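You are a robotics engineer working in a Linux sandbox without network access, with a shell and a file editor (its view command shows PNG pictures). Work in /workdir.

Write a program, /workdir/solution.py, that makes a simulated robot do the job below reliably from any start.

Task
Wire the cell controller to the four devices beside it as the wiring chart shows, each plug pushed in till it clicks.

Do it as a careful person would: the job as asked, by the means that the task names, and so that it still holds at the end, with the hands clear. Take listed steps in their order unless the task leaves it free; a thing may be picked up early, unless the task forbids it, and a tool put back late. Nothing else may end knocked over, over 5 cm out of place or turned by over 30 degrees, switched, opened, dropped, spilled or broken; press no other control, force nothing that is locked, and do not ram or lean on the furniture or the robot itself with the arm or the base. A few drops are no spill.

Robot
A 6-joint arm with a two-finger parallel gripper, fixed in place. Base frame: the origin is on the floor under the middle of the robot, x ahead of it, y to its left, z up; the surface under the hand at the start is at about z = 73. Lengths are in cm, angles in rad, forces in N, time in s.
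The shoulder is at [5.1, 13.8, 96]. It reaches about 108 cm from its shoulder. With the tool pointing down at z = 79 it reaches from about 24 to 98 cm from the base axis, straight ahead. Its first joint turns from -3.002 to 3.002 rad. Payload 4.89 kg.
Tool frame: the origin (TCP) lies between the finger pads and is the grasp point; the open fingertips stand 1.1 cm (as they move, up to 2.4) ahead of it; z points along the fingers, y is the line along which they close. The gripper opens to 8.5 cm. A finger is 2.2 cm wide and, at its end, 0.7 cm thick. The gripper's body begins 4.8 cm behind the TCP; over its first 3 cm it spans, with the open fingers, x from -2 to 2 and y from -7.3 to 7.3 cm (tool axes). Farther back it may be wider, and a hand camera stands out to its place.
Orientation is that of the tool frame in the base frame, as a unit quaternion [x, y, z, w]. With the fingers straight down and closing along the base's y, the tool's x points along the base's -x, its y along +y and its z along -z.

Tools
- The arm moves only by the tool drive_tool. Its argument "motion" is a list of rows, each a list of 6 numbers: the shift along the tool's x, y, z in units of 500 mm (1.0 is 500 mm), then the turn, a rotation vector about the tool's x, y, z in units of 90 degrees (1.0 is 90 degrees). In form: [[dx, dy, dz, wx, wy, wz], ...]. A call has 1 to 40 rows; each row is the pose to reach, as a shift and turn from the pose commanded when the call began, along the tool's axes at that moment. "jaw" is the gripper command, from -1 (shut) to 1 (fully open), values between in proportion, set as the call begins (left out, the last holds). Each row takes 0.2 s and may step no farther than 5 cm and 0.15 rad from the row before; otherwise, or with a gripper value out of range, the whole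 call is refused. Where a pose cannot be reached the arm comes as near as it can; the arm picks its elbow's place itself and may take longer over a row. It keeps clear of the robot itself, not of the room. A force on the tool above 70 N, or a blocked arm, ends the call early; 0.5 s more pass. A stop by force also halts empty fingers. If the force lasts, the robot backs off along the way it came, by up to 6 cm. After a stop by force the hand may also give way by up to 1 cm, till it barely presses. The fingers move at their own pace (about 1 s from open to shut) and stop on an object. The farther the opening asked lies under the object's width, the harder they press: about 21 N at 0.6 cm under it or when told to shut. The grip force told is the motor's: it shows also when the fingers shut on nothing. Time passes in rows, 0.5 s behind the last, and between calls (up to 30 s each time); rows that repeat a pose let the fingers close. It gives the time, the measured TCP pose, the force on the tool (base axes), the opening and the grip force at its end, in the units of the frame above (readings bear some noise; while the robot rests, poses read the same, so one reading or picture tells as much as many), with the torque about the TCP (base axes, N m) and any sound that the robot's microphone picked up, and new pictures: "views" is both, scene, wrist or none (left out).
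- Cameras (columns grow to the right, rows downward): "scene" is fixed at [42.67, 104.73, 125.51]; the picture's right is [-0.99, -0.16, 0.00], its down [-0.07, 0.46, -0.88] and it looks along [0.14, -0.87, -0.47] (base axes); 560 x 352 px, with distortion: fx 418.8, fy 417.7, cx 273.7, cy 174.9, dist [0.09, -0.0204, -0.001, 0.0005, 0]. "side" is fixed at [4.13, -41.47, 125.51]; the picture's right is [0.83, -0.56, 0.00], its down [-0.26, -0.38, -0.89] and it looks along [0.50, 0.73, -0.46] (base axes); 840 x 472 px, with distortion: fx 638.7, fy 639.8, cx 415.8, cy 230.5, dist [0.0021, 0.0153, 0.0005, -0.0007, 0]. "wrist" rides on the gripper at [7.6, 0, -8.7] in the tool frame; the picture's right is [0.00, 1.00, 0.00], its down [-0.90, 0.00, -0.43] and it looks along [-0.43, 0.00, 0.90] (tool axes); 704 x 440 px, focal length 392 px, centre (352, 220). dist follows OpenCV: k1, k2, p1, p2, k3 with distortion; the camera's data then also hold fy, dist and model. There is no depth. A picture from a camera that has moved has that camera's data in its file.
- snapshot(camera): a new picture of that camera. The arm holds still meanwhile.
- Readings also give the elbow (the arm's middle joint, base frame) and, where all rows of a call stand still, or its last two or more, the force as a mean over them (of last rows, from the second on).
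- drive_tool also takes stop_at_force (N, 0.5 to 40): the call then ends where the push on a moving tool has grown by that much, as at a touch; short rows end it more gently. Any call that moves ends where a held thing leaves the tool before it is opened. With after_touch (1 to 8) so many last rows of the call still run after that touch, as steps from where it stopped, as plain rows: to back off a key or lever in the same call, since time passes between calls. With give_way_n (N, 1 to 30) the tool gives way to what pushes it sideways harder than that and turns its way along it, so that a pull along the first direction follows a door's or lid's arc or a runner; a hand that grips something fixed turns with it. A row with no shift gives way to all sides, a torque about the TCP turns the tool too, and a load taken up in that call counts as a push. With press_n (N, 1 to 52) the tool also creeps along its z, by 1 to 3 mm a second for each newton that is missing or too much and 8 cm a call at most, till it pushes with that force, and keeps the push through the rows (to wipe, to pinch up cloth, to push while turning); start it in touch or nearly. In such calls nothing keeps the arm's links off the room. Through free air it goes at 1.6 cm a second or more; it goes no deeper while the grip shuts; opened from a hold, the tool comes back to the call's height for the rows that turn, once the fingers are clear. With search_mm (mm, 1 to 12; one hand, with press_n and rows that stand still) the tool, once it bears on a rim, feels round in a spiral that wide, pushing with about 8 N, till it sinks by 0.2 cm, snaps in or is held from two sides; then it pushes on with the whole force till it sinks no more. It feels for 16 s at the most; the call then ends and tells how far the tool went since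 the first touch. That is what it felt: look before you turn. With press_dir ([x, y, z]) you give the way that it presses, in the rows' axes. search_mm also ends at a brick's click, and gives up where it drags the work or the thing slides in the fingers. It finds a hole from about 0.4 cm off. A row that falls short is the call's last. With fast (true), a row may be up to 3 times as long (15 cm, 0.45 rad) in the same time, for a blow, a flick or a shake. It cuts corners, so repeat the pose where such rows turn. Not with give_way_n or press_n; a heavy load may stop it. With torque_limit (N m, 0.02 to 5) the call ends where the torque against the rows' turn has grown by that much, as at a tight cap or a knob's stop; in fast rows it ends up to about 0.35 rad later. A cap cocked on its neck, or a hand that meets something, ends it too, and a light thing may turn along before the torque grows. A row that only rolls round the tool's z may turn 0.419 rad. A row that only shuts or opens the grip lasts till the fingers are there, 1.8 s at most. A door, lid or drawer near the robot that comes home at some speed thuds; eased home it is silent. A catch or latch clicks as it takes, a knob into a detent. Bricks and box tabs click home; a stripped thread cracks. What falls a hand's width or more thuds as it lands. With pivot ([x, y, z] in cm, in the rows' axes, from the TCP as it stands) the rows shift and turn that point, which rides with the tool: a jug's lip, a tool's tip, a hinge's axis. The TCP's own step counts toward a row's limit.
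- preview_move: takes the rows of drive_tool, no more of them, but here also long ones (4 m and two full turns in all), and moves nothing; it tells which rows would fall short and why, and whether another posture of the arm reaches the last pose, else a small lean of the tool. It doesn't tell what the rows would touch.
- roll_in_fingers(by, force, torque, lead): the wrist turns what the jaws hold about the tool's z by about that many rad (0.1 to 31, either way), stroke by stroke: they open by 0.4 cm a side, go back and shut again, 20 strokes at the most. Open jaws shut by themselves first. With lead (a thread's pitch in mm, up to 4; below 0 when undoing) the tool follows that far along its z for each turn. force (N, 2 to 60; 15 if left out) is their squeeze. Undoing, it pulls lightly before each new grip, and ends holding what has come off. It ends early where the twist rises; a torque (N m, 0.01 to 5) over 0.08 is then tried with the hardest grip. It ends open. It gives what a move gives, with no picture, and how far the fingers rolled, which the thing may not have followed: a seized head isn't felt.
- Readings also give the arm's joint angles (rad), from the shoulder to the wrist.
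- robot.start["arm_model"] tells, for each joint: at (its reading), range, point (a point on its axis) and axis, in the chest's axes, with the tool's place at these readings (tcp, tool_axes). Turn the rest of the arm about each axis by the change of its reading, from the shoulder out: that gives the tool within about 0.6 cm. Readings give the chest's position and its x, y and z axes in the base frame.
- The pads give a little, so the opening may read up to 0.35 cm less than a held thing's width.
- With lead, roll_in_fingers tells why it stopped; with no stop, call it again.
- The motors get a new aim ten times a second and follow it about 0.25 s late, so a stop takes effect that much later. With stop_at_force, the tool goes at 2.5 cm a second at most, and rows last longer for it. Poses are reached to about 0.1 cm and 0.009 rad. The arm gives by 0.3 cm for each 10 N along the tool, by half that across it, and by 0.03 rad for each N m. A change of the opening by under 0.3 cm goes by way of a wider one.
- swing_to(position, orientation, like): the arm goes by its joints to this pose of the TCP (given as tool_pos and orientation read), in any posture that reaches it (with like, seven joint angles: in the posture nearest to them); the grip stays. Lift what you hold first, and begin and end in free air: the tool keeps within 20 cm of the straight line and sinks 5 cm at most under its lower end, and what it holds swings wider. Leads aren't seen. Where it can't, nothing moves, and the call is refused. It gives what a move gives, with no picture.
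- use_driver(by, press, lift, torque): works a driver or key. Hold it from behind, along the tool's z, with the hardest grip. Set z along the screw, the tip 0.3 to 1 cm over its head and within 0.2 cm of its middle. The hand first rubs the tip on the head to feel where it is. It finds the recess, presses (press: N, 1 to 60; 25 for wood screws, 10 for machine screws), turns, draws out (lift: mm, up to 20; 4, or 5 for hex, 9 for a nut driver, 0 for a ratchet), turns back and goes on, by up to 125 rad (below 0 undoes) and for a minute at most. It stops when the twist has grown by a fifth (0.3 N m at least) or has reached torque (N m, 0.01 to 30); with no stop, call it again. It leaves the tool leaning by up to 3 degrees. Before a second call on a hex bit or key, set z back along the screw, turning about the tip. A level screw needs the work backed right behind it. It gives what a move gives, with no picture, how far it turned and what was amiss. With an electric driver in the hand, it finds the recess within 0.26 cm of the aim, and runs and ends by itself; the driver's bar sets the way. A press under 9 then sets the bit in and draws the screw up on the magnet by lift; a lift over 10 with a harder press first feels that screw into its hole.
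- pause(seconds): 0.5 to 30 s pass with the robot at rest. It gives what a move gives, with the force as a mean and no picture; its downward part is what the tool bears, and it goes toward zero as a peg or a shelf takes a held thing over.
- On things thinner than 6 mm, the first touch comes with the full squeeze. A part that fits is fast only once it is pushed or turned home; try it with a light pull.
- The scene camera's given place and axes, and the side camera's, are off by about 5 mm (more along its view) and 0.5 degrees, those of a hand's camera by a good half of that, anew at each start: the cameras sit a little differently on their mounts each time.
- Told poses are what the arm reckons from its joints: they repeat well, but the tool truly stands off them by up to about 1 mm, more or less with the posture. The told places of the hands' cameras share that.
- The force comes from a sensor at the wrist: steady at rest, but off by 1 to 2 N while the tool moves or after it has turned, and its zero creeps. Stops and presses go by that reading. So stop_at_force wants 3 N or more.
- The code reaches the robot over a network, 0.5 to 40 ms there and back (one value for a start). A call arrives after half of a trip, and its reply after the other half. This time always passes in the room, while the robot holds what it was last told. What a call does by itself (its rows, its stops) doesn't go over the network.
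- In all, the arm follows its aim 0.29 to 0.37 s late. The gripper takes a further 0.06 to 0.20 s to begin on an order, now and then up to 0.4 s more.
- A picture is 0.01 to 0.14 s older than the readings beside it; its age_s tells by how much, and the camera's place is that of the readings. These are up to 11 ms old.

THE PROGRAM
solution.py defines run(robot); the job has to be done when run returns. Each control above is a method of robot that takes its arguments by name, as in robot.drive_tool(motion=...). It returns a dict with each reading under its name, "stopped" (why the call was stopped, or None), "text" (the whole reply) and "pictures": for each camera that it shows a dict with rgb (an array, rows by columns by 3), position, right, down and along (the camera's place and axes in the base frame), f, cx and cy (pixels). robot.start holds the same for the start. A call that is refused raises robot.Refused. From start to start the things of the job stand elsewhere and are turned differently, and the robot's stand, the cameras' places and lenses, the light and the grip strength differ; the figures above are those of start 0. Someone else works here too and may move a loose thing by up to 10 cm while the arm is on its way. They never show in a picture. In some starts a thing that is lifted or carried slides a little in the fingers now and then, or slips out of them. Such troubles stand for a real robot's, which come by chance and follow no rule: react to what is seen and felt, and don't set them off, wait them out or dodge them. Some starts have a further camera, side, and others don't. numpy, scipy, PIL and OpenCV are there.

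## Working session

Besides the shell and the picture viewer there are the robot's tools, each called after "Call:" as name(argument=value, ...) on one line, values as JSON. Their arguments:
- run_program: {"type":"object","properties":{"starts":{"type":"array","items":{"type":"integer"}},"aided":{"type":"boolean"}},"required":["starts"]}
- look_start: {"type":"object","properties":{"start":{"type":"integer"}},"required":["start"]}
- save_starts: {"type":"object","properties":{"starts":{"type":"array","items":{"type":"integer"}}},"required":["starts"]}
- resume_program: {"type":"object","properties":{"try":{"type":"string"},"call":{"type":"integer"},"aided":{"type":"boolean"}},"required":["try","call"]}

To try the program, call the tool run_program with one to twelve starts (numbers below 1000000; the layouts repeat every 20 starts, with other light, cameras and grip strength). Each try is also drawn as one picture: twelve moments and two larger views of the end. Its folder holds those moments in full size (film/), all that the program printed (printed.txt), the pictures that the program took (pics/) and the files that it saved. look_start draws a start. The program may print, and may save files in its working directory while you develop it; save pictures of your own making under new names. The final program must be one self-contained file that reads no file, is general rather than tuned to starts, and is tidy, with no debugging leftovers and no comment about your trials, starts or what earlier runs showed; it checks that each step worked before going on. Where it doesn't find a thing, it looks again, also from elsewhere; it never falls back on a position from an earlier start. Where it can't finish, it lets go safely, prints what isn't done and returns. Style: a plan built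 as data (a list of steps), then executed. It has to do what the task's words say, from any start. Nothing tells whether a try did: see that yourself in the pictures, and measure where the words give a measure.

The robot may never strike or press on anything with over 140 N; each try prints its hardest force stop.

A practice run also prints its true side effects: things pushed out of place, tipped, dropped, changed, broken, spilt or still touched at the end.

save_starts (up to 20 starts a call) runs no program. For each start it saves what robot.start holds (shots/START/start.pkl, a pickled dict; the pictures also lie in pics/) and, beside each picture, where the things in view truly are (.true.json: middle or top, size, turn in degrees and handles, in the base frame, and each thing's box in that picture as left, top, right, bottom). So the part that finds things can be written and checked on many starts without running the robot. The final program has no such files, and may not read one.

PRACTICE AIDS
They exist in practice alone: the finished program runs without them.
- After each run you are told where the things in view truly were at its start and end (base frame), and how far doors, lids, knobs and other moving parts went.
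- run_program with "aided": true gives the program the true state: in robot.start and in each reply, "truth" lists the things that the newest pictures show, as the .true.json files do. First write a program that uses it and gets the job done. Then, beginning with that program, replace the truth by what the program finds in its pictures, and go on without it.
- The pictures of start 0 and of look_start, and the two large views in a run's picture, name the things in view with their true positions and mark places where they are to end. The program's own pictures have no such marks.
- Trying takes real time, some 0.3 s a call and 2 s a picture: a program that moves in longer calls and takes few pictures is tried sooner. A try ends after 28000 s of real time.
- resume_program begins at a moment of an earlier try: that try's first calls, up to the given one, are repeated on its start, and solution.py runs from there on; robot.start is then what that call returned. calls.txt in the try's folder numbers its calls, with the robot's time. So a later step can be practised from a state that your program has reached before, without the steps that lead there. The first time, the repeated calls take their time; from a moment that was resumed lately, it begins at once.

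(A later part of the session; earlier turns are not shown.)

```bash
cd /workdir && wc -l src/*.py && cat src/00_head.py src/10_view.py src/15_arm.py
```

```text
   88 src/00_head.py
   72 src/10_view.py
  102 src/15_arm.py
   30 src/20_coarse.py
  180 src/25_row.py
  102 src/30_sight.py
  178 src/35_plugs.py
   73 src/40_clutter.py
  126 src/45_grips.py
   61 src/48_plan.py
  390 src/50_job.py
   11 src/90_run.py
 1413 total
"""Wire the cell controller to the four devices beside it, as the wiring chart shows.

Lengths are in cm, angles in rad, forces in N. The row frame has its origin on the table under the
middle of the controller's face, x into the faces, y to the left and z up. A plug's frame has its
origin in the middle of the body and x toward the tip.
"""
import copy
import functools
import itertools
from collections import Counter
from dataclasses import dataclass, field, replace

import cv2
import numpy as np
from scipy.optimize import least_squares
from scipy.spatial.transform import Rotation

# The wiring chart: lead, controller port, device, socket of that device.
CHART = [
    ("blue", "1", "code reader", "DATA"),
    ("green", "2", "shaker driver", "DATA"),
    ("red", "3", "shaker driver", "POWER"),
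    ("orange", "4", "valve block", "POWER"),
    ("black", "5", "valve block", "VENT"),
    ("purple", "6", "valve block", "CLAMP"),
    ("yellow", "7", "door monitor", "SIGNAL"),
]

# The housings from left to right: width, depth, height, socket pitch, sockets from left to right.
HOUSINGS = {
    "code reader": (6.8, 7.0, 7.0, 0.0, {"DATA": "data"}),
    "shaker driver": (10.8, 7.0, 6.5, 4.4, {"POWER": "power", "DATA": "data"}),
    "controller": (25.6, 7.0, 8.0, 3.4, {"1": "data", "2": "data", "3": "power", "4": "power",
                                         "5": "signal", "6": "signal", "7": "signal"}),
    "valve block": (12.8, 7.0, 6.5, 3.8, {"POWER": "power", "CLAMP": "signal", "VENT": "signal"}),
    "door monitor": (6.8, 7.0, 7.0, 0.0, {"SIGNAL": "signal"}),
}
TABLE_Z = 73.0          # first guess; the sockets give the real height
SOCKET_HEIGHT = 2.8
BEZEL_RADIUS = 0.9
HOLE = {"data": (0.63, 0.43), "power": (0.31, 0.31), "signal": (0.21, 0.21)}   # half sizes

BODY = np.array([1.4, 0.8, 0.7])        # half sizes of a plug's body
RELIEF = 0.9                            # length of the strain relief behind it
TIP = {"data": 1.3, "power": 0.9, "signal": 1.4}
KIND = {lead: HOUSINGS["controller"][4][port] for lead, port, _, _ in CHART}
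LEADS = [lead for lead, *_ in CHART]
ENDS = {lead: (("controller", port), (device, name)) for lead, port, device, name in CHART}
LEAD_OF = {socket: lead for lead in LEADS for socket in ENDS[lead]}
OTHER_END = {a: b for pair in ENDS.values() for a, b in (pair, pair[::-1])}

UP = np.array([0.0, 0.0, 1.0])
deg = np.radians


class Trouble(Exception):
    """A step did not work."""


def turn(axis, angle):
    return Rotation.from_euler(axis, angle).as_matrix()


def rotation(vector):
    return Rotation.from_rotvec(vector).as_matrix()


def rotvec(matrix):
    return Rotation.from_matrix(matrix).as_rotvec()


def unit(v):
    return v / (np.linalg.norm(v, axis=-1, keepdims=True) + 1e-12)


def wrap(angle):
    return (angle + np.pi) % (2 * np.pi) - np.pi


def heading(yaw):
    return np.array([np.cos(yaw), np.sin(yaw), 0.0])


def hand(yaw, tilt):
    """Tool axes with the fingers down and leaning toward the heading yaw; the camera trails."""
    return turn("z", yaw) @ turn("y", -tilt) @ np.diag([-1.0, 1.0, -1.0])


# ---------------------------------------------------------------- pictures

TABLE_RGB = np.array([105.0, 140.0, 138.0])
HUES = {"red": (-22, 14), "orange": (14, 42), "yellow": (42, 75), "green": (105, 155),
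        "blue": (205, 245), "purple": (252, 300)}


class View:
    """One picture with its camera. `mount` corrects a told camera pose by a shift and a turn;
    `tool` is the position, axes and opening of the hand that carries the camera."""

    def __init__(self, picture, mount=None, tool=None):
        self.rgb = np.asarray(picture["rgb"])
        self.told_position = np.array(picture["position"], float)
        self.told_axes = Rotation.from_matrix(
            np.stack([picture[k] for k in ("right", "down", "along")], 1)).as_matrix()
        self.focal = np.array([picture["f"], picture.get("fy", picture["f"])], float)
        self.centre = np.array([picture["cx"], picture["cy"]], float)
        self.dist = np.array(picture["dist"], float) if "dist" in picture else None
        self.tool = tool
        self.set_mount(np.zeros(6) if mount is None else mount)
        self._colours = None

    def set_mount(self, mount):
        self.position = self.told_position + self.told_axes @ mount[:3]
        self.axes = self.told_axes @ rotation(mount[3:])

    def depth(self, points):
        return (points - self.position) @ self.axes[:, 2]

    def project(self, points):
        """Pixels of points; the lens distortion of the fixed cameras is left out."""
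        q = (np.asarray(points) - self.position) @ self.axes
        return q[..., :2] / np.maximum(q[..., 2:], 1e-3) * self.focal + self.centre

    def ray(self, pixel):
        xy = (np.asarray(pixel, float) - self.centre) / self.focal
        if self.dist is not None:
            xy = cv2.undistortPoints(xy.reshape(-1, 1, 2), np.eye(3), self.dist).reshape(xy.shape)
        return np.concatenate([xy, np.ones_like(xy[..., :1])], -1) @ self.axes.T

    def hit(self, pixel, point, normal=UP):
        """Where the rays through pixels meet a plane."""
        ray = self.ray(pixel)
        return self.position + ray * (((point - self.position) @ normal) / (ray @ normal))[..., None]

    def sample(self, image, points, outside=0, method=cv2.INTER_LINEAR):
        uv = self.project(points).astype(np.float32)
        return cv2.remap(image, uv[..., 0], uv[..., 1], method, borderMode=cv2.BORDER_CONSTANT, borderValue=outside)

    def inside(self, points, margin=0):
        uv = self.project(points)
        size = np.array(self.rgb.shape[1::-1])
        return np.all((uv >= margin) & (uv <= size - 1 - margin), -1)

    def colours(self):
        """Masks of the table and of the leads' colours, with the table as the white balance."""
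        if self._colours is None:
            rgb = cv2.GaussianBlur(self.rgb.astype(np.float32), (0, 0), 0.7)
            hue, sat, val = cv2.split(cv2.cvtColor(rgb, cv2.COLOR_RGB2HSV))
            teal = (hue > 145) & (hue < 203) & (sat > 0.12) & (sat < 0.5) & (val > 40)
            if teal.sum() > 500:
                gain = TABLE_RGB / np.median(rgb[teal], 0)
                rgb = rgb * (gain / gain.mean()).astype(np.float32) ** 0.7
                hue, sat, val = cv2.split(cv2.cvtColor(rgb, cv2.COLOR_RGB2HSV))
            vivid = (sat > 0.3) & (sat * val > 25)
            masks = {name: vivid & ((hue - low) % 360 < high - low) for name, (low, high) in HUES.items()}
            masks["table"] = (hue > 155) & (hue < 203) & (sat > 0.12) & (sat < 0.55)
            self._colours = masks
        return self._colours


# ---------------------------------------------------------------- arm

CAMERA_IN_TOOL = np.array([7.6, 0.0, -8.7])
CAMERA_LEAN = np.arctan2(0.431, 0.902)
WIDE_OPEN = 8.5


class Arm:
    """Absolute moves on top of drive_tool, whose rows count from the commanded pose."""

    def __init__(self, robot):
        self.robot = robot
        self.reply = robot.start
        self.mount = np.zeros(6)
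        self.heard = ""
        self.aim, self.aim_axes = self.position, self.axes
        model = robot.start["arm_model"]
        point, axis = np.array(model["point"]), np.array(model["axis"])
        tcp, along = np.array(model["tcp"]), np.array(model["tool_axes"])[2]
        wrist = point[6] + along * ((point[5] - point[6]) @ along)
        self.shoulder = np.array(robot.start["chest position"]) + point[0]
        self.hand_length = np.linalg.norm(tcp - wrist)
        self.wrist_length = np.linalg.norm(wrist - point[5])
        self.side_step = (point[5] - point[0]) @ axis[1]
        self.arm_length = sum(np.linalg.norm(np.cross(point[b] - point[a], axis[1])) for a, b in ((1, 3), (3, 4)))

    @property
    def position(self):
        return np.array(self.reply["tool_pos"], float)

    @property
    def axes(self):
        return Rotation.from_quat(self.reply["orientation"]).as_matrix()

    @property
    def force(self):
        return np.array(self.reply.get("mean force", self.reply["contact_force"]), float)

    @property
    def opening(self):
        return self.reply["grip_width"]

    def reaches(self, position, axes):
        """Whether the pose leaves the elbow bent and the wrist clear of the robot's foot."""
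        wrist = position - self.hand_length * axes[:, 2] - self.shoulder
        out = np.hypot(*wrist[:2])
        if out < self.side_step + 12:
            return False
        across = heading(np.arctan2(wrist[1], wrist[0]) - np.arcsin(self.side_step / out) + np.pi / 2)
        forearm_end = wrist - self.side_step * across - self.wrist_length * unit(np.cross(axes[:, 2], across))
        return np.linalg.norm(forearm_end) < self.arm_length - 1.3

    def move(self, *poses, step=4.0, rest=0, opening=None, **options):
        """Straight lines through poses (position, axes), `rest` rows of standing still at the end."""
        path, (p0, r0) = [], (self.aim, self.aim_axes)
        for p1, r1 in poses:
            swing = rotvec(r0.T @ r1)
            count = int(max(np.linalg.norm(p1 - p0) / step, np.linalg.norm(swing) / min(0.13, 0.06 * step))) + 1
            path += [(p0 + (p1 - p0) * k / count, r0 @ rotation(swing * k / count)) for k in range(1, count + 1)]
            p0, r0 = p1, r1
        path += [(p0, r0)] * (rest if path else max(rest, 1))
        if opening is not None:
            options["jaw"] = float(np.clip(2 * opening / WIDE_OPEN - 1, -1, 1))
        views = options.pop("views", "none")
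        while path:
            part, path = path[:40], path[40:]
            rows = [[*(self.aim_axes.T @ (p - self.aim) / 50), *(rotvec(self.aim_axes.T @ r) / (np.pi / 2))]
                    for p, r in part]
            self.reply = self.robot.drive_tool(motion=[[float(v) for v in row] for row in rows],
                                               views="none" if path else views, **options)
            self.aim, self.aim_axes = part[-1]
            self.heard += f" {self.reply.get('heard') or ''}"
            if self.reply["stopped"]:
                self.aim, self.aim_axes = self.position, self.axes
                return False
        if rest >= 2 and np.linalg.norm(self.force) < 3.5:
            self.aim, self.aim_axes = self.position, self.axes
        return True

    def shift(self, by, **options):
        return self.move((self.aim + by, self.aim_axes), **options)

    def look(self, *poses, **options):
        """Goes through the poses, comes to rest and gives the wrist camera's view."""
        self.move(*poses, rest=2, views="wrist", **options)
        if "wrist" not in self.reply.get("pictures", {}):
            self.reply = {**self.reply, "pictures": self.robot.snapshot(camera="wrist")["pictures"]}
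        return View(self.reply["pictures"]["wrist"], self.mount, (self.position, self.axes, self.opening))

    def viewpoint(self, target, yaw, tilt, distance, lean=0.0):
        """The pose whose camera sees the target from that distance, `lean` above the picture's middle.
        The hand is tilted further where the arm would not reach."""
        while True:
            axes = hand(yaw, tilt)
            angle = tilt + CAMERA_LEAN - lean
            sight = np.sin(angle) * heading(yaw) - np.cos(angle) * UP
            position = target - distance * sight - axes @ CAMERA_IN_TOOL
            if self.reaches(position, axes) or tilt > deg(40):
                return position, axes
            tilt += deg(2)
```

```bash
cd /workdir && cat src/30_sight.py src/35_plugs.py src/40_clutter.py
```

```text
# ---------------------------------------------------------------- what each pixel shows

UNKNOWN, TABLE = len(LEADS), len(LEADS) + 1

# log(red / green) and log(blue / green), less the table's, from sheen to shade.
CHROMA = {
    "blue": [(-0.05, 0.38), (-0.4, 0.65)],
    "green": [(-0.18, -0.3), (-0.8, -0.7)],
    "red": [(0.75, -0.05), (1.6, -0.15)],
    "orange": [(0.55, -0.42), (0.85, -0.8), (1.0, -1.5)],
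    "black": [(0.25, 0.0), (0.36, 0.0)],
    "purple": [(0.55, 0.55), (0.8, 0.9)],
    "yellow": [(0.25, -0.55), (0.42, -1.6)],
}
CORNERS = np.array(list(itertools.product((-1.0, 1.0), repeat=3)))


def box(low, high):
    return (np.add(low, high) + CORNERS * np.subtract(high, low)) / 2


def fill(low, high, spacing=0.5):
    sides = [np.linspace(a, b, int((b - a) / spacing) + 2) for a, b in zip(low, high)]
    return np.stack(np.meshgrid(*sides), -1).reshape(-1, 3)


def fingertip(opening):
    """How far the fingertips stand ahead of the TCP."""
    return np.interp(opening, [0, 2, 3.2, 5.5, WIDE_OPEN], [2.4, 2.4, 2.31, 1.95, 1.07])


def finger_boxes(opening):
    """Pad, finger and linkage of one side as (low, high) in the tool frame; the other side mirrors it."""
    y, z = opening / 2, fingertip(opening)
    return [((-1.1, y, z - 3.8), (1.1, y + 0.75, z)),
            ((-0.9, y + 0.5, z - 3.8), (0.9, y + 1.45, z - 1.3)),
            ((-2.0, y, z - 9.0), (2.0, y + 4.2, z - 4.3)),
            ((-1.4, y, z - 5.0), (1.4, y + 2.2, z - 3.4))]


def housing_box(row, housing):
    width, depth, height = HOUSINGS[housing][:3]
    return (0, row.offsets[housing] - width / 2, 0), (depth, row.offsets[housing] + width / 2, height)


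def outline(view, solids, margin=0):
    """The mask of convex solids, each given by its corners."""
    mask = np.zeros(view.rgb.shape[:2], np.uint8)
    for corners in solids:
        corners = corners[view.depth(corners) > 0.5]
        if len(corners) > 2:
            cv2.fillConvexPoly(mask, cv2.convexHull(np.round(view.project(corners)).astype(np.int32)), 1)
    return grow(mask, margin)


def grow(mask, pixels):
    disc = cv2.getStructuringElement(cv2.MORPH_ELLIPSE, (2 * pixels + 1,) * 2)
    return cv2.dilate(mask.astype(np.uint8), disc) > 0


def gripper_outline(view, margin):
    position, axes, opening = view.tool
    return outline(view, [box(*b) * [1, side, 1] @ axes.T + position
                          for b in finger_boxes(opening) for side in (-1, 1)], margin)


@functools.cache
def chroma_table():
    """The nearest of the leads' colours and the table's, for chroma from -2 to 2 in steps of 0.01."""
    grid = np.stack(np.meshgrid(*[np.linspace(-2, 2, 401)] * 2, indexing="ij"), -1)
    distances = [np.min([np.linalg.norm(grid - p, axis=-1) for a, b in itertools.pairwise(CHROMA[lead])
                         for p in np.linspace(a, b, 12)], 0) for lead in LEADS]
    return np.argmin(distances + [np.full(grid.shape[:2], 9.0), np.linalg.norm(grid, axis=-1)], 0).astype(np.uint8)


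def label_pixels(view, row):
    """For each pixel of a wrist picture the lead it shows, TABLE or UNKNOWN."""
    rgb = np.log(cv2.GaussianBlur(view.rgb.astype(np.float32), (0, 0), 0.7) + 4)
    chroma = rgb[..., [0, 2]] - rgb[..., [1]]
    fingers = gripper_outline(view, 5)
    housings = outline(view, [row.world(box(*housing_box(row, h))) for h in HOUSINGS], 2)
    open_view = ~fingers & ~housings
    table = np.array([-0.22, -0.02])
    for radius in (0.2, 0.12, 0.08):
        near = open_view & (np.linalg.norm(chroma - table, axis=-1) < radius)
        table = np.median(chroma[near], 0) if near.any() else table
    index = np.clip(np.round((chroma - table + 2) * 100), 0, 400).astype(int)
    labels = chroma_table()[index[..., 0], index[..., 1]]
    black = labels == LEADS.index("black")
    fringe = grow((labels < UNKNOWN) & ~black, 2)
    metal = rgb[..., 1] > (np.percentile(rgb[near, 1], 60) if near.any() else 9)
    labels[black & (fringe | metal)] = UNKNOWN
    black = cv2.morphologyEx(np.uint8(black & ~fringe & ~metal & open_view), cv2.MORPH_OPEN, np.ones((2, 2)))
    shade = rgb[..., 1] - cv2.morphologyEx(rgb[..., 1], cv2.MORPH_CLOSE, np.ones((61, 61), np.uint8))
    labels[(labels == TABLE) & grow(black, 11) & (shade < np.log(0.6))] = UNKNOWN   # black sides mirror the table
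    labels[fingers | (housings & np.isin(labels, [TABLE, LEADS.index("black")]))] = UNKNOWN
    for housing, lead in (("valve block", "blue"), ("door monitor", "yellow")):
        alike = outline(view, [row.world(box(*housing_box(row, housing)))], 4)
        labels[alike & (labels == LEADS.index(lead))] = UNKNOWN
    return labels


# ---------------------------------------------------------------- plugs

@dataclass
class Plug:
    lead: str
    centre: np.ndarray
    axes: np.ndarray
    match: float = 0.0      # how well its outline fits the pictures, up to 1

    @property
    def yaw(self):
        return np.arctan2(self.axes[1, 0], self.axes[0, 0])

    def world(self, local):
        return np.asarray(local, float) @ self.axes.T + self.centre

    def local(self, world):
        return (np.asarray(world, float) - self.centre) @ self.axes


def rod(x0, radius0, x1, radius1):
    angles = np.arange(8) * np.pi / 4
    return np.array([[x, r * np.cos(a), r * np.sin(a)] for x, r in ((x0, radius0), (x1, radius1)) for a in angles])


def plug_solids(lead):
    """Body, strain relief and metal tip in the plug's frame."""
    tip = (0.6, 0.4) if KIND[lead] == "data" else (0.28, 0.28)
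    rounded = np.concatenate([CORNERS * (BODY - 0.1 * (1 - e)) for e in np.eye(3)])
    return (rounded, rod(-BODY[0], 0.4, -BODY[0] - RELIEF, 0.28),
            box((BODY[0], -tip[0], -tip[1]), (BODY[0] + TIP[KIND[lead]], *tip)))


def edge_distance(view, corners, pixels):
    """How many pixels each pixel lies outside the outline of a convex solid."""
    points = view.project(corners)
    points = points[cv2.convexHull(points.astype(np.float32), returnPoints=False).ravel()]
    edges = np.roll(points, -1, 0) - points
    normals = unit(np.c_[edges[:, 1], -edges[:, 0]])
    return np.max(pixels @ normals.T - np.sum(points * normals, 1), 1)


def fit_plug(plug, views, doubt):
    """Fits the plug's outline to the views; `doubt` is the spread allowed to its shift and its turn,
    along and about its own axes."""
    own = LEADS.index(plug.lead)
    body, relief, tip = plug_solids(plug.lead)
    free = np.flatnonzero(doubt)
    spread = np.r_[np.asarray(doubt, float)[free], 0.6]

    def moved(x):
        change = np.zeros(6)
        change[free] = x[:-1]
        return Plug(plug.lead, plug.world(change[:3]), plug.axes @ rotation(change[3:]))

    def outside(trial, view, pixels):
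        return np.minimum(*(edge_distance(view, trial.world(s), pixels) for s in (body, relief)))

    def evidence(trial, band):
        for view in views:
            scale = view.focal[0] / view.depth(trial.centre)
            if not view.inside(trial.centre, -scale):
                continue
            span = int(3.2 * scale)
            pixels = np.mgrid[-span:span, -span:span].reshape(2, -1).T + view.project(trial.centre).astype(int)
            pixels = pixels[np.all((pixels >= 0) & (pixels < view.labels.shape[::-1]), 1)]
            labels = view.labels[pixels[:, 1], pixels[:, 0]]
            distance = outside(trial, view, pixels) / scale
            metal = (edge_distance(view, trial.world(tip), pixels) < 0.12 * scale) & (plug.lead == "black")
            cable = edge_distance(view, trial.world(rod(-2.2, 0.35, -3.5, 0.6)), pixels) < 0
            chosen = (np.abs(distance) < band) & np.isin(labels, [own, TABLE]) & ~metal & ~cable
            yield view, pixels[chosen], labels[chosen] == own, scale, distance[chosen]

    def errors(x, seen, softness):
        trial = moved(x)
        return np.concatenate([(0.5 - 0.5 * np.tanh((outside(trial, view, pixels) - x[-1]) / (softness * scale)) - lit)
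                               * 15 / scale for view, pixels, lit, scale, _ in seen] + [x / spread * 0.7])

    x = np.zeros(len(spread))
    for band, softness in ((0.6, 0.16), (0.3, 0.07)):
        x = least_squares(errors, x, args=(list(evidence(moved(x), band)), softness), x_scale=spread,
                          max_nfev=10, ftol=1e-3).x
    found = moved(x)
    seen = list(evidence(found, 0.45))
    if seen:
        lit = np.concatenate([s[2] for s in seen])
        distance = np.concatenate([s[4] - np.clip(x[-1], -1, 1.5) / s[3] for s in seen])
        inner, outer = lit[distance < -0.08], lit[distance > 0.08]
        found.match = inner.sum() / (len(inner) + 20) - outer.sum() / (len(outer) + 20)
    return found


AREA = (-33, -56), (1, 46)                      # where loose leads may lie, in the row frame
LYING = (0.5, 0.5, 0.0, 0.0, 0.0, 0.3)          # doubts: flat on the table,
PROPPED = (0.5, 0.5, 0.3, 0.3, 0.2, 0.3)        # or resting on a lead


def sketch_plugs(views, row, lead):
    """Places where the views show something of a loose plug's colour and shape, best first."""
    cell = 0.15
    seen = np.concatenate([row.local(v.hit(np.argwhere(v.labels == LEADS.index(lead))[::7, ::-1], row.origin))
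                           for v in views])
    seen = seen[np.all((seen[:, :2] > AREA[0]) & (seen[:, :2] < AREA[1]), 1)]
    if len(seen) < 20:
        return []
    low, high = seen.min(0) - 2.5, seen.max(0) + 2.5
    x, y = np.meshgrid(np.arange(low[0], high[0], cell), np.arange(low[1], high[1], cell))
    own, table = [], []
    for view, z in itertools.product(views, (0.45, 1.15)):
        points = row.world(np.stack([x, y, np.full_like(x, z)], -1))
        own.append(view.sample(np.float32(view.labels == LEADS.index(lead)), points))
        table.append(view.sample(np.float32(view.labels == TABLE), points))
    empty = np.max(table, 0)
    solid = np.float32(np.minimum(np.sum(own, 0) / np.maximum(np.sum(own, 0) + np.sum(table, 0), 1.5), 1 - empty))
    i, j = np.meshgrid(*[np.arange(-20, 21) * cell] * 2)
    yaws, scores = np.arange(0, 2 * np.pi, deg(10)), []
    for yaw in yaws:
        u, v = i * np.cos(yaw) + j * np.sin(yaw), np.abs(j * np.cos(yaw) - i * np.sin(yaw))
        body = (np.abs(u) < 1.3) & (v < 0.7)
        relief = (u < -1.6) & (u > -2.8) & (v < 0.2)
        around = (np.abs(u) < 2.1) & (v < 1.45) & ((np.abs(u) > 1.6) | (v > 1.0)) & ~((u < 0) & (v < 0.5))
        inside = 0.85 * body / body.sum() + 0.15 * relief / relief.sum()
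        around = np.float32(around / around.sum())
        scores.append(cv2.filter2D(solid, -1, np.float32(inside - 0.5 * around))
                      - cv2.filter2D(empty, -1, np.float32(0.5 * inside))
                      + np.minimum(cv2.filter2D(empty, -1, around) - 0.5, 0))
    best = np.max(scores, 0) * (x < -0.7)
    plugs = []
    while len(plugs) < 3 and best.max() > 0.45:
        peak = np.unravel_index(np.argmax(best), best.shape)
        yaw = row.yaw + yaws[np.argmax([s[peak] for s in scores])]
        plugs.append(Plug(lead, row.world([x[peak], y[peak], BODY[2]]), turn("z", yaw), best[peak]))
        best[np.hypot(x - x[peak], y - y[peak]) < 1.5] = 0
    return plugs


def without(views, lead, solids):
    """The views with the lead's colour blanked where the solids are."""
    blanked = [copy.copy(view) for view in views]
    for view in blanked:
        covered = outline(view, solids, 3) & (view.labels == LEADS.index(lead))
        view.labels = np.where(covered, UNKNOWN, view.labels)
    return blanked


def solids_of(plugs):
    return [plug.world(solid) for plug in plugs for solid in plug_solids(plug.lead)]


def find_plugs(views, row, lead, count):
    """Up to `count` loose plugs of the lead, fitted to the views. The cable tells back from front."""
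    def merit(plug):
        return plug.match + 0.05 * trace_cable(plug, views, row, 6)[1].sum()

    plugs = []
    for _ in range(count):
        rest = without(views, lead, solids_of(plugs))
        sketches = sketch_plugs(rest, row, lead)[:2]
        fits = []
        for sketch, swing in itertools.product(sketches, (0, np.pi, deg(20), -deg(20))):
            if not fits or max(f[0] for f in fits) < 1.2:
                plug = fit_plug(Plug(lead, sketch.centre, sketch.axes @ turn("z", swing)), rest, LYING)
                fits.append((merit(plug), plug))
        if fits:
            plugs.append(max(fits, key=lambda f: f[0])[1])
    for k in list(range(len(plugs))) * len(plugs):
        rest = without(views, lead, solids_of(plugs[:k] + plugs[k + 1:]))
        plugs[k] = fit_plug(plugs[k], rest, LYING)
    return [plug for plug in plugs if plug.match > 0.75]


def settle_plug(plug, views, row):
    """The best fit of a plug: flat on the table, unless the views clearly show it propped up."""
    flat = fit_plug(Plug(plug.lead, np.r_[plug.centre[:2], row.origin[2] + BODY[2]], turn("z", plug.yaw)), views, LYING)
    propped = fit_plug(flat, views, PROPPED)
    return propped if propped.centre[2] - flat.centre[2] > 0.15 and propped.match > flat.match - 0.01 else flat


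# ---------------------------------------------------------------- cables

CABLE_STEP = 0.5


def trace_cable(plug, views, row, steps=30):
    """Points along the cable behind a plug, as far as it can be followed, and how clearly each shows."""
    own = LEADS.index(plug.lead)
    maps = [cv2.GaussianBlur(np.float32(v.labels == own) - np.float32(v.labels == TABLE), (0, 0), 1.5) for v in views]
    bends = np.array(list(itertools.product(deg([-21, -14, -7, 0, 7, 14, 21]), deg([-12, -5, 0, 5, 12]))))
    paths = plug.world([[[-BODY[0] - RELIEF, 0, 0]]])
    angles, gains = np.array([[plug.yaw + np.pi, -plug.axes[2, 0]]]), np.ones((1, 1))
    scores = np.zeros(1)
    for _ in range(steps):
        yaw, pitch = np.moveaxis(angles[:, None] + bends, -1, 0)
        ends = paths[:, None, -1] + CABLE_STEP * np.stack(
            [np.cos(yaw) * np.cos(pitch), np.sin(yaw) * np.cos(pitch), np.sin(pitch)], -1)
        ends[..., 2] = np.maximum(ends[..., 2], row.origin[2] + 0.15)
        shown = np.array([view.sample(image, ends) for view, image in zip(views, maps)])
        gain = 0.7 * shown.mean(0) + 0.3 * np.minimum(shown.min(0), 0.5) / 0.5
        total = scores[:, None] + gain - 1.5 * np.sum(bends ** 2, 1) - 0.2 * pitch ** 2
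        order = np.argsort(-total.ravel())
        firsts = np.unique(np.round(ends.reshape(-1, 3)[order] / 0.1), axis=0, return_index=True)[1]
        path, bend = np.unravel_index(order[np.sort(firsts)[:80]], total.shape)
        paths = np.concatenate([paths[path], ends[path, bend][:, None]], 1)
        gains = np.c_[gains[path], gain[path, bend]]
        angles, scores = np.c_[yaw[path, bend], pitch[path, bend]], total[path, bend]
    end = np.argmax(np.cumsum(gains[0] - 0.1)) + 1
    return paths[0, :end], gains[0, :end]


def find_clutter(views, row, plug, cable, neighbours):
    """Points near a plug that are taken up: by the neighbouring plugs, and by cables, where no view
    shows the table and two views show the same lead."""
    tube = [np.concatenate([a + 0.22 * CORNERS, b + 0.22 * CORNERS]) for a, b in itertools.pairwise(cable)]
    views = without(views, plug.lead, tube)
    for known in [plug, *neighbours]:
        views = without(without(views, known.lead, solids_of([known])), "black", solids_of([known])[2:])
    tables = [np.uint8(~grow(view.labels != TABLE, 1)) for view in views]
    near = row.local(np.r_[[plug.centre], cable])
    low, high = near.min(0) - 11, near.max(0) + 11
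    x, y = np.meshgrid(np.arange(low[0], min(high[0], 0), 0.15), np.arange(low[1], high[1], 0.15))
    found = [other.world(fill(-half, half, 0.3) + [along, 0, 0]) for other in neighbours
             for along, half in ((0, BODY + 0.1), (0.2, np.array([2.5, 0.45, 0.35])))]
    for z in np.arange(0.2, 5.2, 0.4):
        points = row.world(np.stack([x, y, np.full_like(x, z)], -1))
        labels = np.array([view.sample(view.labels, points, UNKNOWN, cv2.INTER_NEAREST) for view in views])
        empty = np.any([view.sample(t, points, 0, cv2.INTER_NEAREST) for view, t in zip(views, tables)], 0)
        agree = np.max([np.sum(labels == k, 0) for k in range(UNKNOWN)], 0)
        found.append(points[(agree >= 2) & ~empty])
    return np.concatenate(found)


def hindrances(views, plug):
    """For each other lead, how much it is in the way of taking this plug or lies on its lead."""
    own = LEADS.index(plug.lead)
    beside = plug.world(fill((-1.5, -1.8, 0.3), (0.9, 1.8, 0.3), 0.15))[None]
    covered, crossed = [], []
    for view in views:
        if view.inside(beside).all():
            covered.append(np.bincount(view.sample(view.labels, beside, UNKNOWN, cv2.INTER_NEAREST).ravel(),
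                                       minlength=TABLE + 1))
        mask, between = np.uint8(view.labels == own), False
        for angle in np.arange(6) * np.pi / 6:
            ray = np.zeros((21, 21), np.uint8)
            cv2.line(ray, (10, 10), (round(10 + 10 * np.cos(angle)), round(10 + 10 * np.sin(angle))), 1)
            between = between | (cv2.dilate(mask, ray) & cv2.dilate(mask, ray[::-1, ::-1].copy()) > 0)
        crossed.append(np.bincount(view.labels[between], minlength=TABLE + 1))
    covered = np.min(covered, 0) if covered else np.zeros(TABLE + 1)
    cost = 3 * np.clip(covered / 20 - 0.2, 0, 1) + 1.2 * np.clip(np.max(crossed, 0) / 12 - 0.3, 0, 1)
    return {lead: cost[k] for k, lead in enumerate(LEADS) if k != own}
```

```bash
cd /workdir && cat src/45_grips.py src/48_plan.py src/90_run.py
```

```text
# ---------------------------------------------------------------- grips

FINGER_HALF_WIDTH = 1.1
TILT = deg(14)      # lets the knuckles pass the housings when a plug is pushed home


@dataclass
class Grip:
    use: str            # "wire" the plug, "shift" it to a better place, or "pull" it out by its cable
    tip: np.ndarray     # between the fingertips
    yaw: float
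    tilt: float
    opening: float
    draw: np.ndarray = field(default_factory=lambda: np.zeros(3))   # the level move that frees the held plug
    cost: float = 0.0

    def pose(self, back=0.0):
        axes = hand(self.yaw, self.tilt)
        return self.tip - (fingertip(0) + back) * axes[:, 2], axes


@functools.cache
def hand_points(opening):
    fingers = np.concatenate([fill(*b) for b in finger_boxes(opening)])
    return np.concatenate([fingers, fingers * [1, -1, 1], fill((-4, -4, -25), (4, 4, -6.6), 2),
                           fill((4, -4.5, -12), (10, 4.5, -7), 2)])


def hand_fits(row, seated, position, axes, opening):
    """Whether the hand stays clear of the housings, the chart behind them and the seated plugs."""
    points = row.local(hand_points(opening) @ axes.T + position)
    boxes = [housing_box(row, housing) for housing in HOUSINGS] + [((6, -99, 0), (99, 99, 99))]
    boxes += [(row.local(plug.centre) - BODY - [0.5, 0, 0], row.local(plug.centre) + BODY) for plug in seated]
    return not any(np.all((points > np.subtract(low, 0.2)) & (points < np.add(high, 0.2)), 1).any()
                   for low, high in boxes)


def crowding(clutter, tip, axes, opening):
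    """The cost of how deep the clutter reaches into the fingers' way: 3 for a graze, 40 for a pinch."""
    x, y, z = ((clutter - tip) @ axes).T
    depth = np.minimum(np.minimum(FINGER_HALF_WIDTH - np.abs(x), opening / 2 + 0.75 - np.abs(y)), -3 * z)
    deepest = np.partition(np.r_[depth, [-9] * 4], -4)[-4]
    return np.interp(deepest, [-0.4, 0.05, 0.3, 0.55, 1.0], [0, 0.6, 3, 14, 40])


def crowding_around(clutter, centre, yaw):
    """The crowding that a plug laid there would have, around its body and its tip."""
    axes, tip = hand(yaw, TILT), centre - 0.5 * UP
    return crowding(clutter, tip - 0.3 * heading(yaw), axes, 3.0) + 0.2 * crowding(clutter, tip + 1.8 * heading(yaw), axes, 0)


@dataclass
class GripFinder:
    plug: Plug
    clutter: np.ndarray
    row: Row
    fits: callable      # whether the arm and the hand can take a grip's pose

    def headings(self, yaw):
        return [y for y in (yaw, yaw + np.pi) if abs(wrap(y - self.row.yaw)) < deg(105)]

    def at(self, use, point, yaw, tilt, opening, floor):
        """The grip with the least tilt that fits, as a list of one or none."""
        for tilt in np.arange(tilt, deg(43), deg(4)):
            grip = Grip(use, np.r_[point[:2], floor + FINGER_HALF_WIDTH * np.sin(tilt)], yaw, tilt, opening)
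            if self.fits(grip):
                grip.cost = crowding(self.clutter, grip.tip, grip.pose()[1], opening)
                return [grip]
        return []

    def on_body(self, least_tilt):
        plug = self.plug
        u, v, height = ((self.clutter - plug.centre) @ turn("z", plug.yaw)).T
        front = BODY[0] + TIP[KIND[plug.lead]]
        for along, opening, lean, yaw in itertools.product((-0.3, 0.0, -0.7, -1.1, 0.6, 1.2, -1.7), (2.7, 2.2),
                                                           (0, deg(12)), self.headings(plug.yaw)):
            use = "wire" if -1.2 < along <= 0 and yaw == plug.yaw else "shift"
            point = plug.world([along, 0, 0])
            tilt = lean + (least_tilt if use == "wire" else deg(6))
            for grip in self.at(use, point, yaw, tilt, opening, max(point[2] - 0.5, self.row.origin[2] + 0.2)):
                above = u[(u > along) & (u < front + 0.1) & (np.abs(v) < 0.8) & (height > 0.4)]
                if len(above) > 6:
                    grip.draw = -(front + 0.4 - np.percentile(above, 5)) * heading(plug.yaw)
                grip.cost += (abs(along + 0.3) + (2.7 - opening) + 2 * lean + 0.3 * np.linalg.norm(grip.draw)
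                              + (3 if use == "shift" else 0))
                yield grip

    def on_cable(self, cable, clear):
        grips = []
        for k in range(2, len(cable) - 2):
            if clear[k - 1:k + 2].min() > 0.6:
                toward = cable[k - 2] - cable[k + 2]
                floor = max(cable[k, 2] - 1.2, self.row.origin[2] + 0.05)
                grips += [(grip, k) for yaw in self.headings(np.arctan2(toward[1], toward[0]))
                          for grip in self.at("pull", cable[k], yaw, deg(4), 1.4, floor)]
        for grip, k in sorted(grips, key=lambda pair: pair[0].cost + 0.05 * pair[1])[:12]:
            extra, grip.draw = min(self.draws(grip, cable, k), key=lambda pair: pair[0])
            grip.cost += 4.5 + extra
            yield grip

    def draws(self, grip, cable, k):
        """Level moves of a cable held at its point k, with their costs. The plug trails along the cable,
        and it follows sideways the better the closer it is held."""
        away = unit((cable[k + 2] - cable[k - 2]) * [1, 1, 0])
        side = np.cross(UP, away)
        track = np.array([self.plug.world([3, 0, 0]), self.plug.centre, *cable[:k + 1], cable[k] + 20 * away])
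        arc = np.r_[0, np.cumsum(np.linalg.norm(np.diff(track, axis=0), axis=1))] - 3
        reach, axes = arc[-2], grip.pose()[1]

        def along(length):
            return np.array([np.interp(length, arc, c) for c in track.T])

        for back, aside in itertools.product((-2, 0, 2.5, 4, 6, 8, 11, 14), (0, -2.5, 2.5, -4.5, 4.5)):
            if reach > 5 and back < 2 or back == aside == 0:
                continue
            draw = back * away + aside * side
            lands = along(back) + np.clip(1.3 - reach / 8, 0.15, 0.9) * aside * side
            ahead = along(back - 1) - along(back + 1)
            x, y = self.row.local(lands)[:2]
            cost = 0.15 * np.linalg.norm(draw) + 0.1 * abs(aside) + max(x + 4, 0, -21 - x, y - 38)
            cost += 0.25 * crowding_around(self.clutter, np.r_[lands[:2], self.plug.centre[2]], np.arctan2(*ahead[1::-1]))
            steps = np.linspace(0, 1, int(np.linalg.norm(draw) / 1.5) + 2)[1:]
            cost += 0.4 * max(crowding(self.clutter, grip.tip + s * draw, axes, 0.5) for s in steps)
            yield cost + (0 if self.fits(replace(grip, tip=grip.tip + draw)) else 99), draw


# ---------------------------------------------------------------- the order of work

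@dataclass
class Step:
    action: str             # a method of Job
    socket: tuple = None    # the socket whose plug it is about


def cable_path(row, socket, second):
    """Where a cable will run once it is in this socket, in the row frame: straight out of it, and, if this
    is the lead's second end, in an arch to the other socket."""
    a, b = (row.local(row.socket(*s))[1] for s in (socket, OTHER_END[socket]))
    depth = np.sqrt(15.2 ** 2 - ((b - a) / 2) ** 2)
    half = [(0, 0), (-6, 0), (-6 - 0.55 * depth, 0.2), (-6 - depth, 0.42)]
    corners = half + [(x, 1 - s) for x, s in half[::-1]] if second else [(0, 0), (-9.5, 0)]
    return np.concatenate([np.linspace(p, q, 16) for p, q in itertools.pairwise(corners)]) * [1, b - a] + [0, a]


def harm(row, path, place):
    """The cost of a cable on that path to a loose plug there; close to the sockets it is hard to free."""
    x, y = row.local(place)[:2]
    distance = np.hypot(*(path - [x, y]).T).min()
    spread = np.interp(-x, [4, 8, 15], [0.3, 0.5, 0.9])
    return np.interp(-x, [8, 12], [2.5, 1.0]) * (0.5 - 0.5 * np.tanh((distance - 2.3) / (2 * spread)))


def order_ends(row, loose, seated, hindrance, setbacks):
    """The order of the sockets that lays the fewest cables over plugs that are still loose, and moves
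    leads that lie on others first."""
    ends = list(loose)
    harms = {(end, second): np.array([0 if other == end else harm(row, cable_path(row, end, second), loose[other].centre)
                                      + hindrance[end].get(LEAD_OF[other], 0) / (1 + (OTHER_END[other] in loose))
                                      for other in ends]) for end in ends for second in (False, True)}
    drag = {end: 0.008 * abs(row.local(row.socket(*end))[1] - row.local(loose[end].centre)[1]) for end in ends}

    @functools.cache
    def best(left):
        if not left:
            return 0.0, ()
        waiting = np.array([end in left for end in ends])
        second = {end: OTHER_END[end] in seated or OTHER_END[end] in loose and OTHER_END[end] not in left for end in left}
        options = []
        for end in left:
            cost, order = best(left - {end})
            cost += harms[end, second[end]] @ waiting + 0.12 * sum(second.values()) + (0 if second[end] else drag[end])
            options.append((cost + (0.3 * setbacks[end] if waiting.all() else 0), (end, *order)))
        return min(options)

    return best(frozenset(ends))[1]


def free_spot(clutter, row, near, paths):
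    """Where to lay a plug down, pointing at the faces: near a place, clear now and of the cables to come."""
    x, y = row.local(near)[:2]
    x = np.clip(x, -18, -5)
    spots = row.world([[x + dx, min(y + dy, 38), BODY[2]] for dx in np.arange(-4, 8.1) if x + dx <= -5
                       for dy in np.arange(-8, 8.1, 0.5)])
    return min(spots, key=lambda s: 0.5 * crowding_around(clutter, s, row.yaw) + 0.1 * np.linalg.norm(s - near)
               + sum(weight * harm(row, path, s) for path, weight in paths))


def run(robot):
    job = Job(robot)
    try:
        job.survey()
        job.scan()
        while plan := job.make_plan():
            job.execute(plan[0])
    except Trouble as trouble:
        print(trouble)
    for socket in sorted(set(LEAD_OF) - job.seated):
        print(f"not done: the {LEAD_OF[socket]} lead in {' '.join(socket)}")
```

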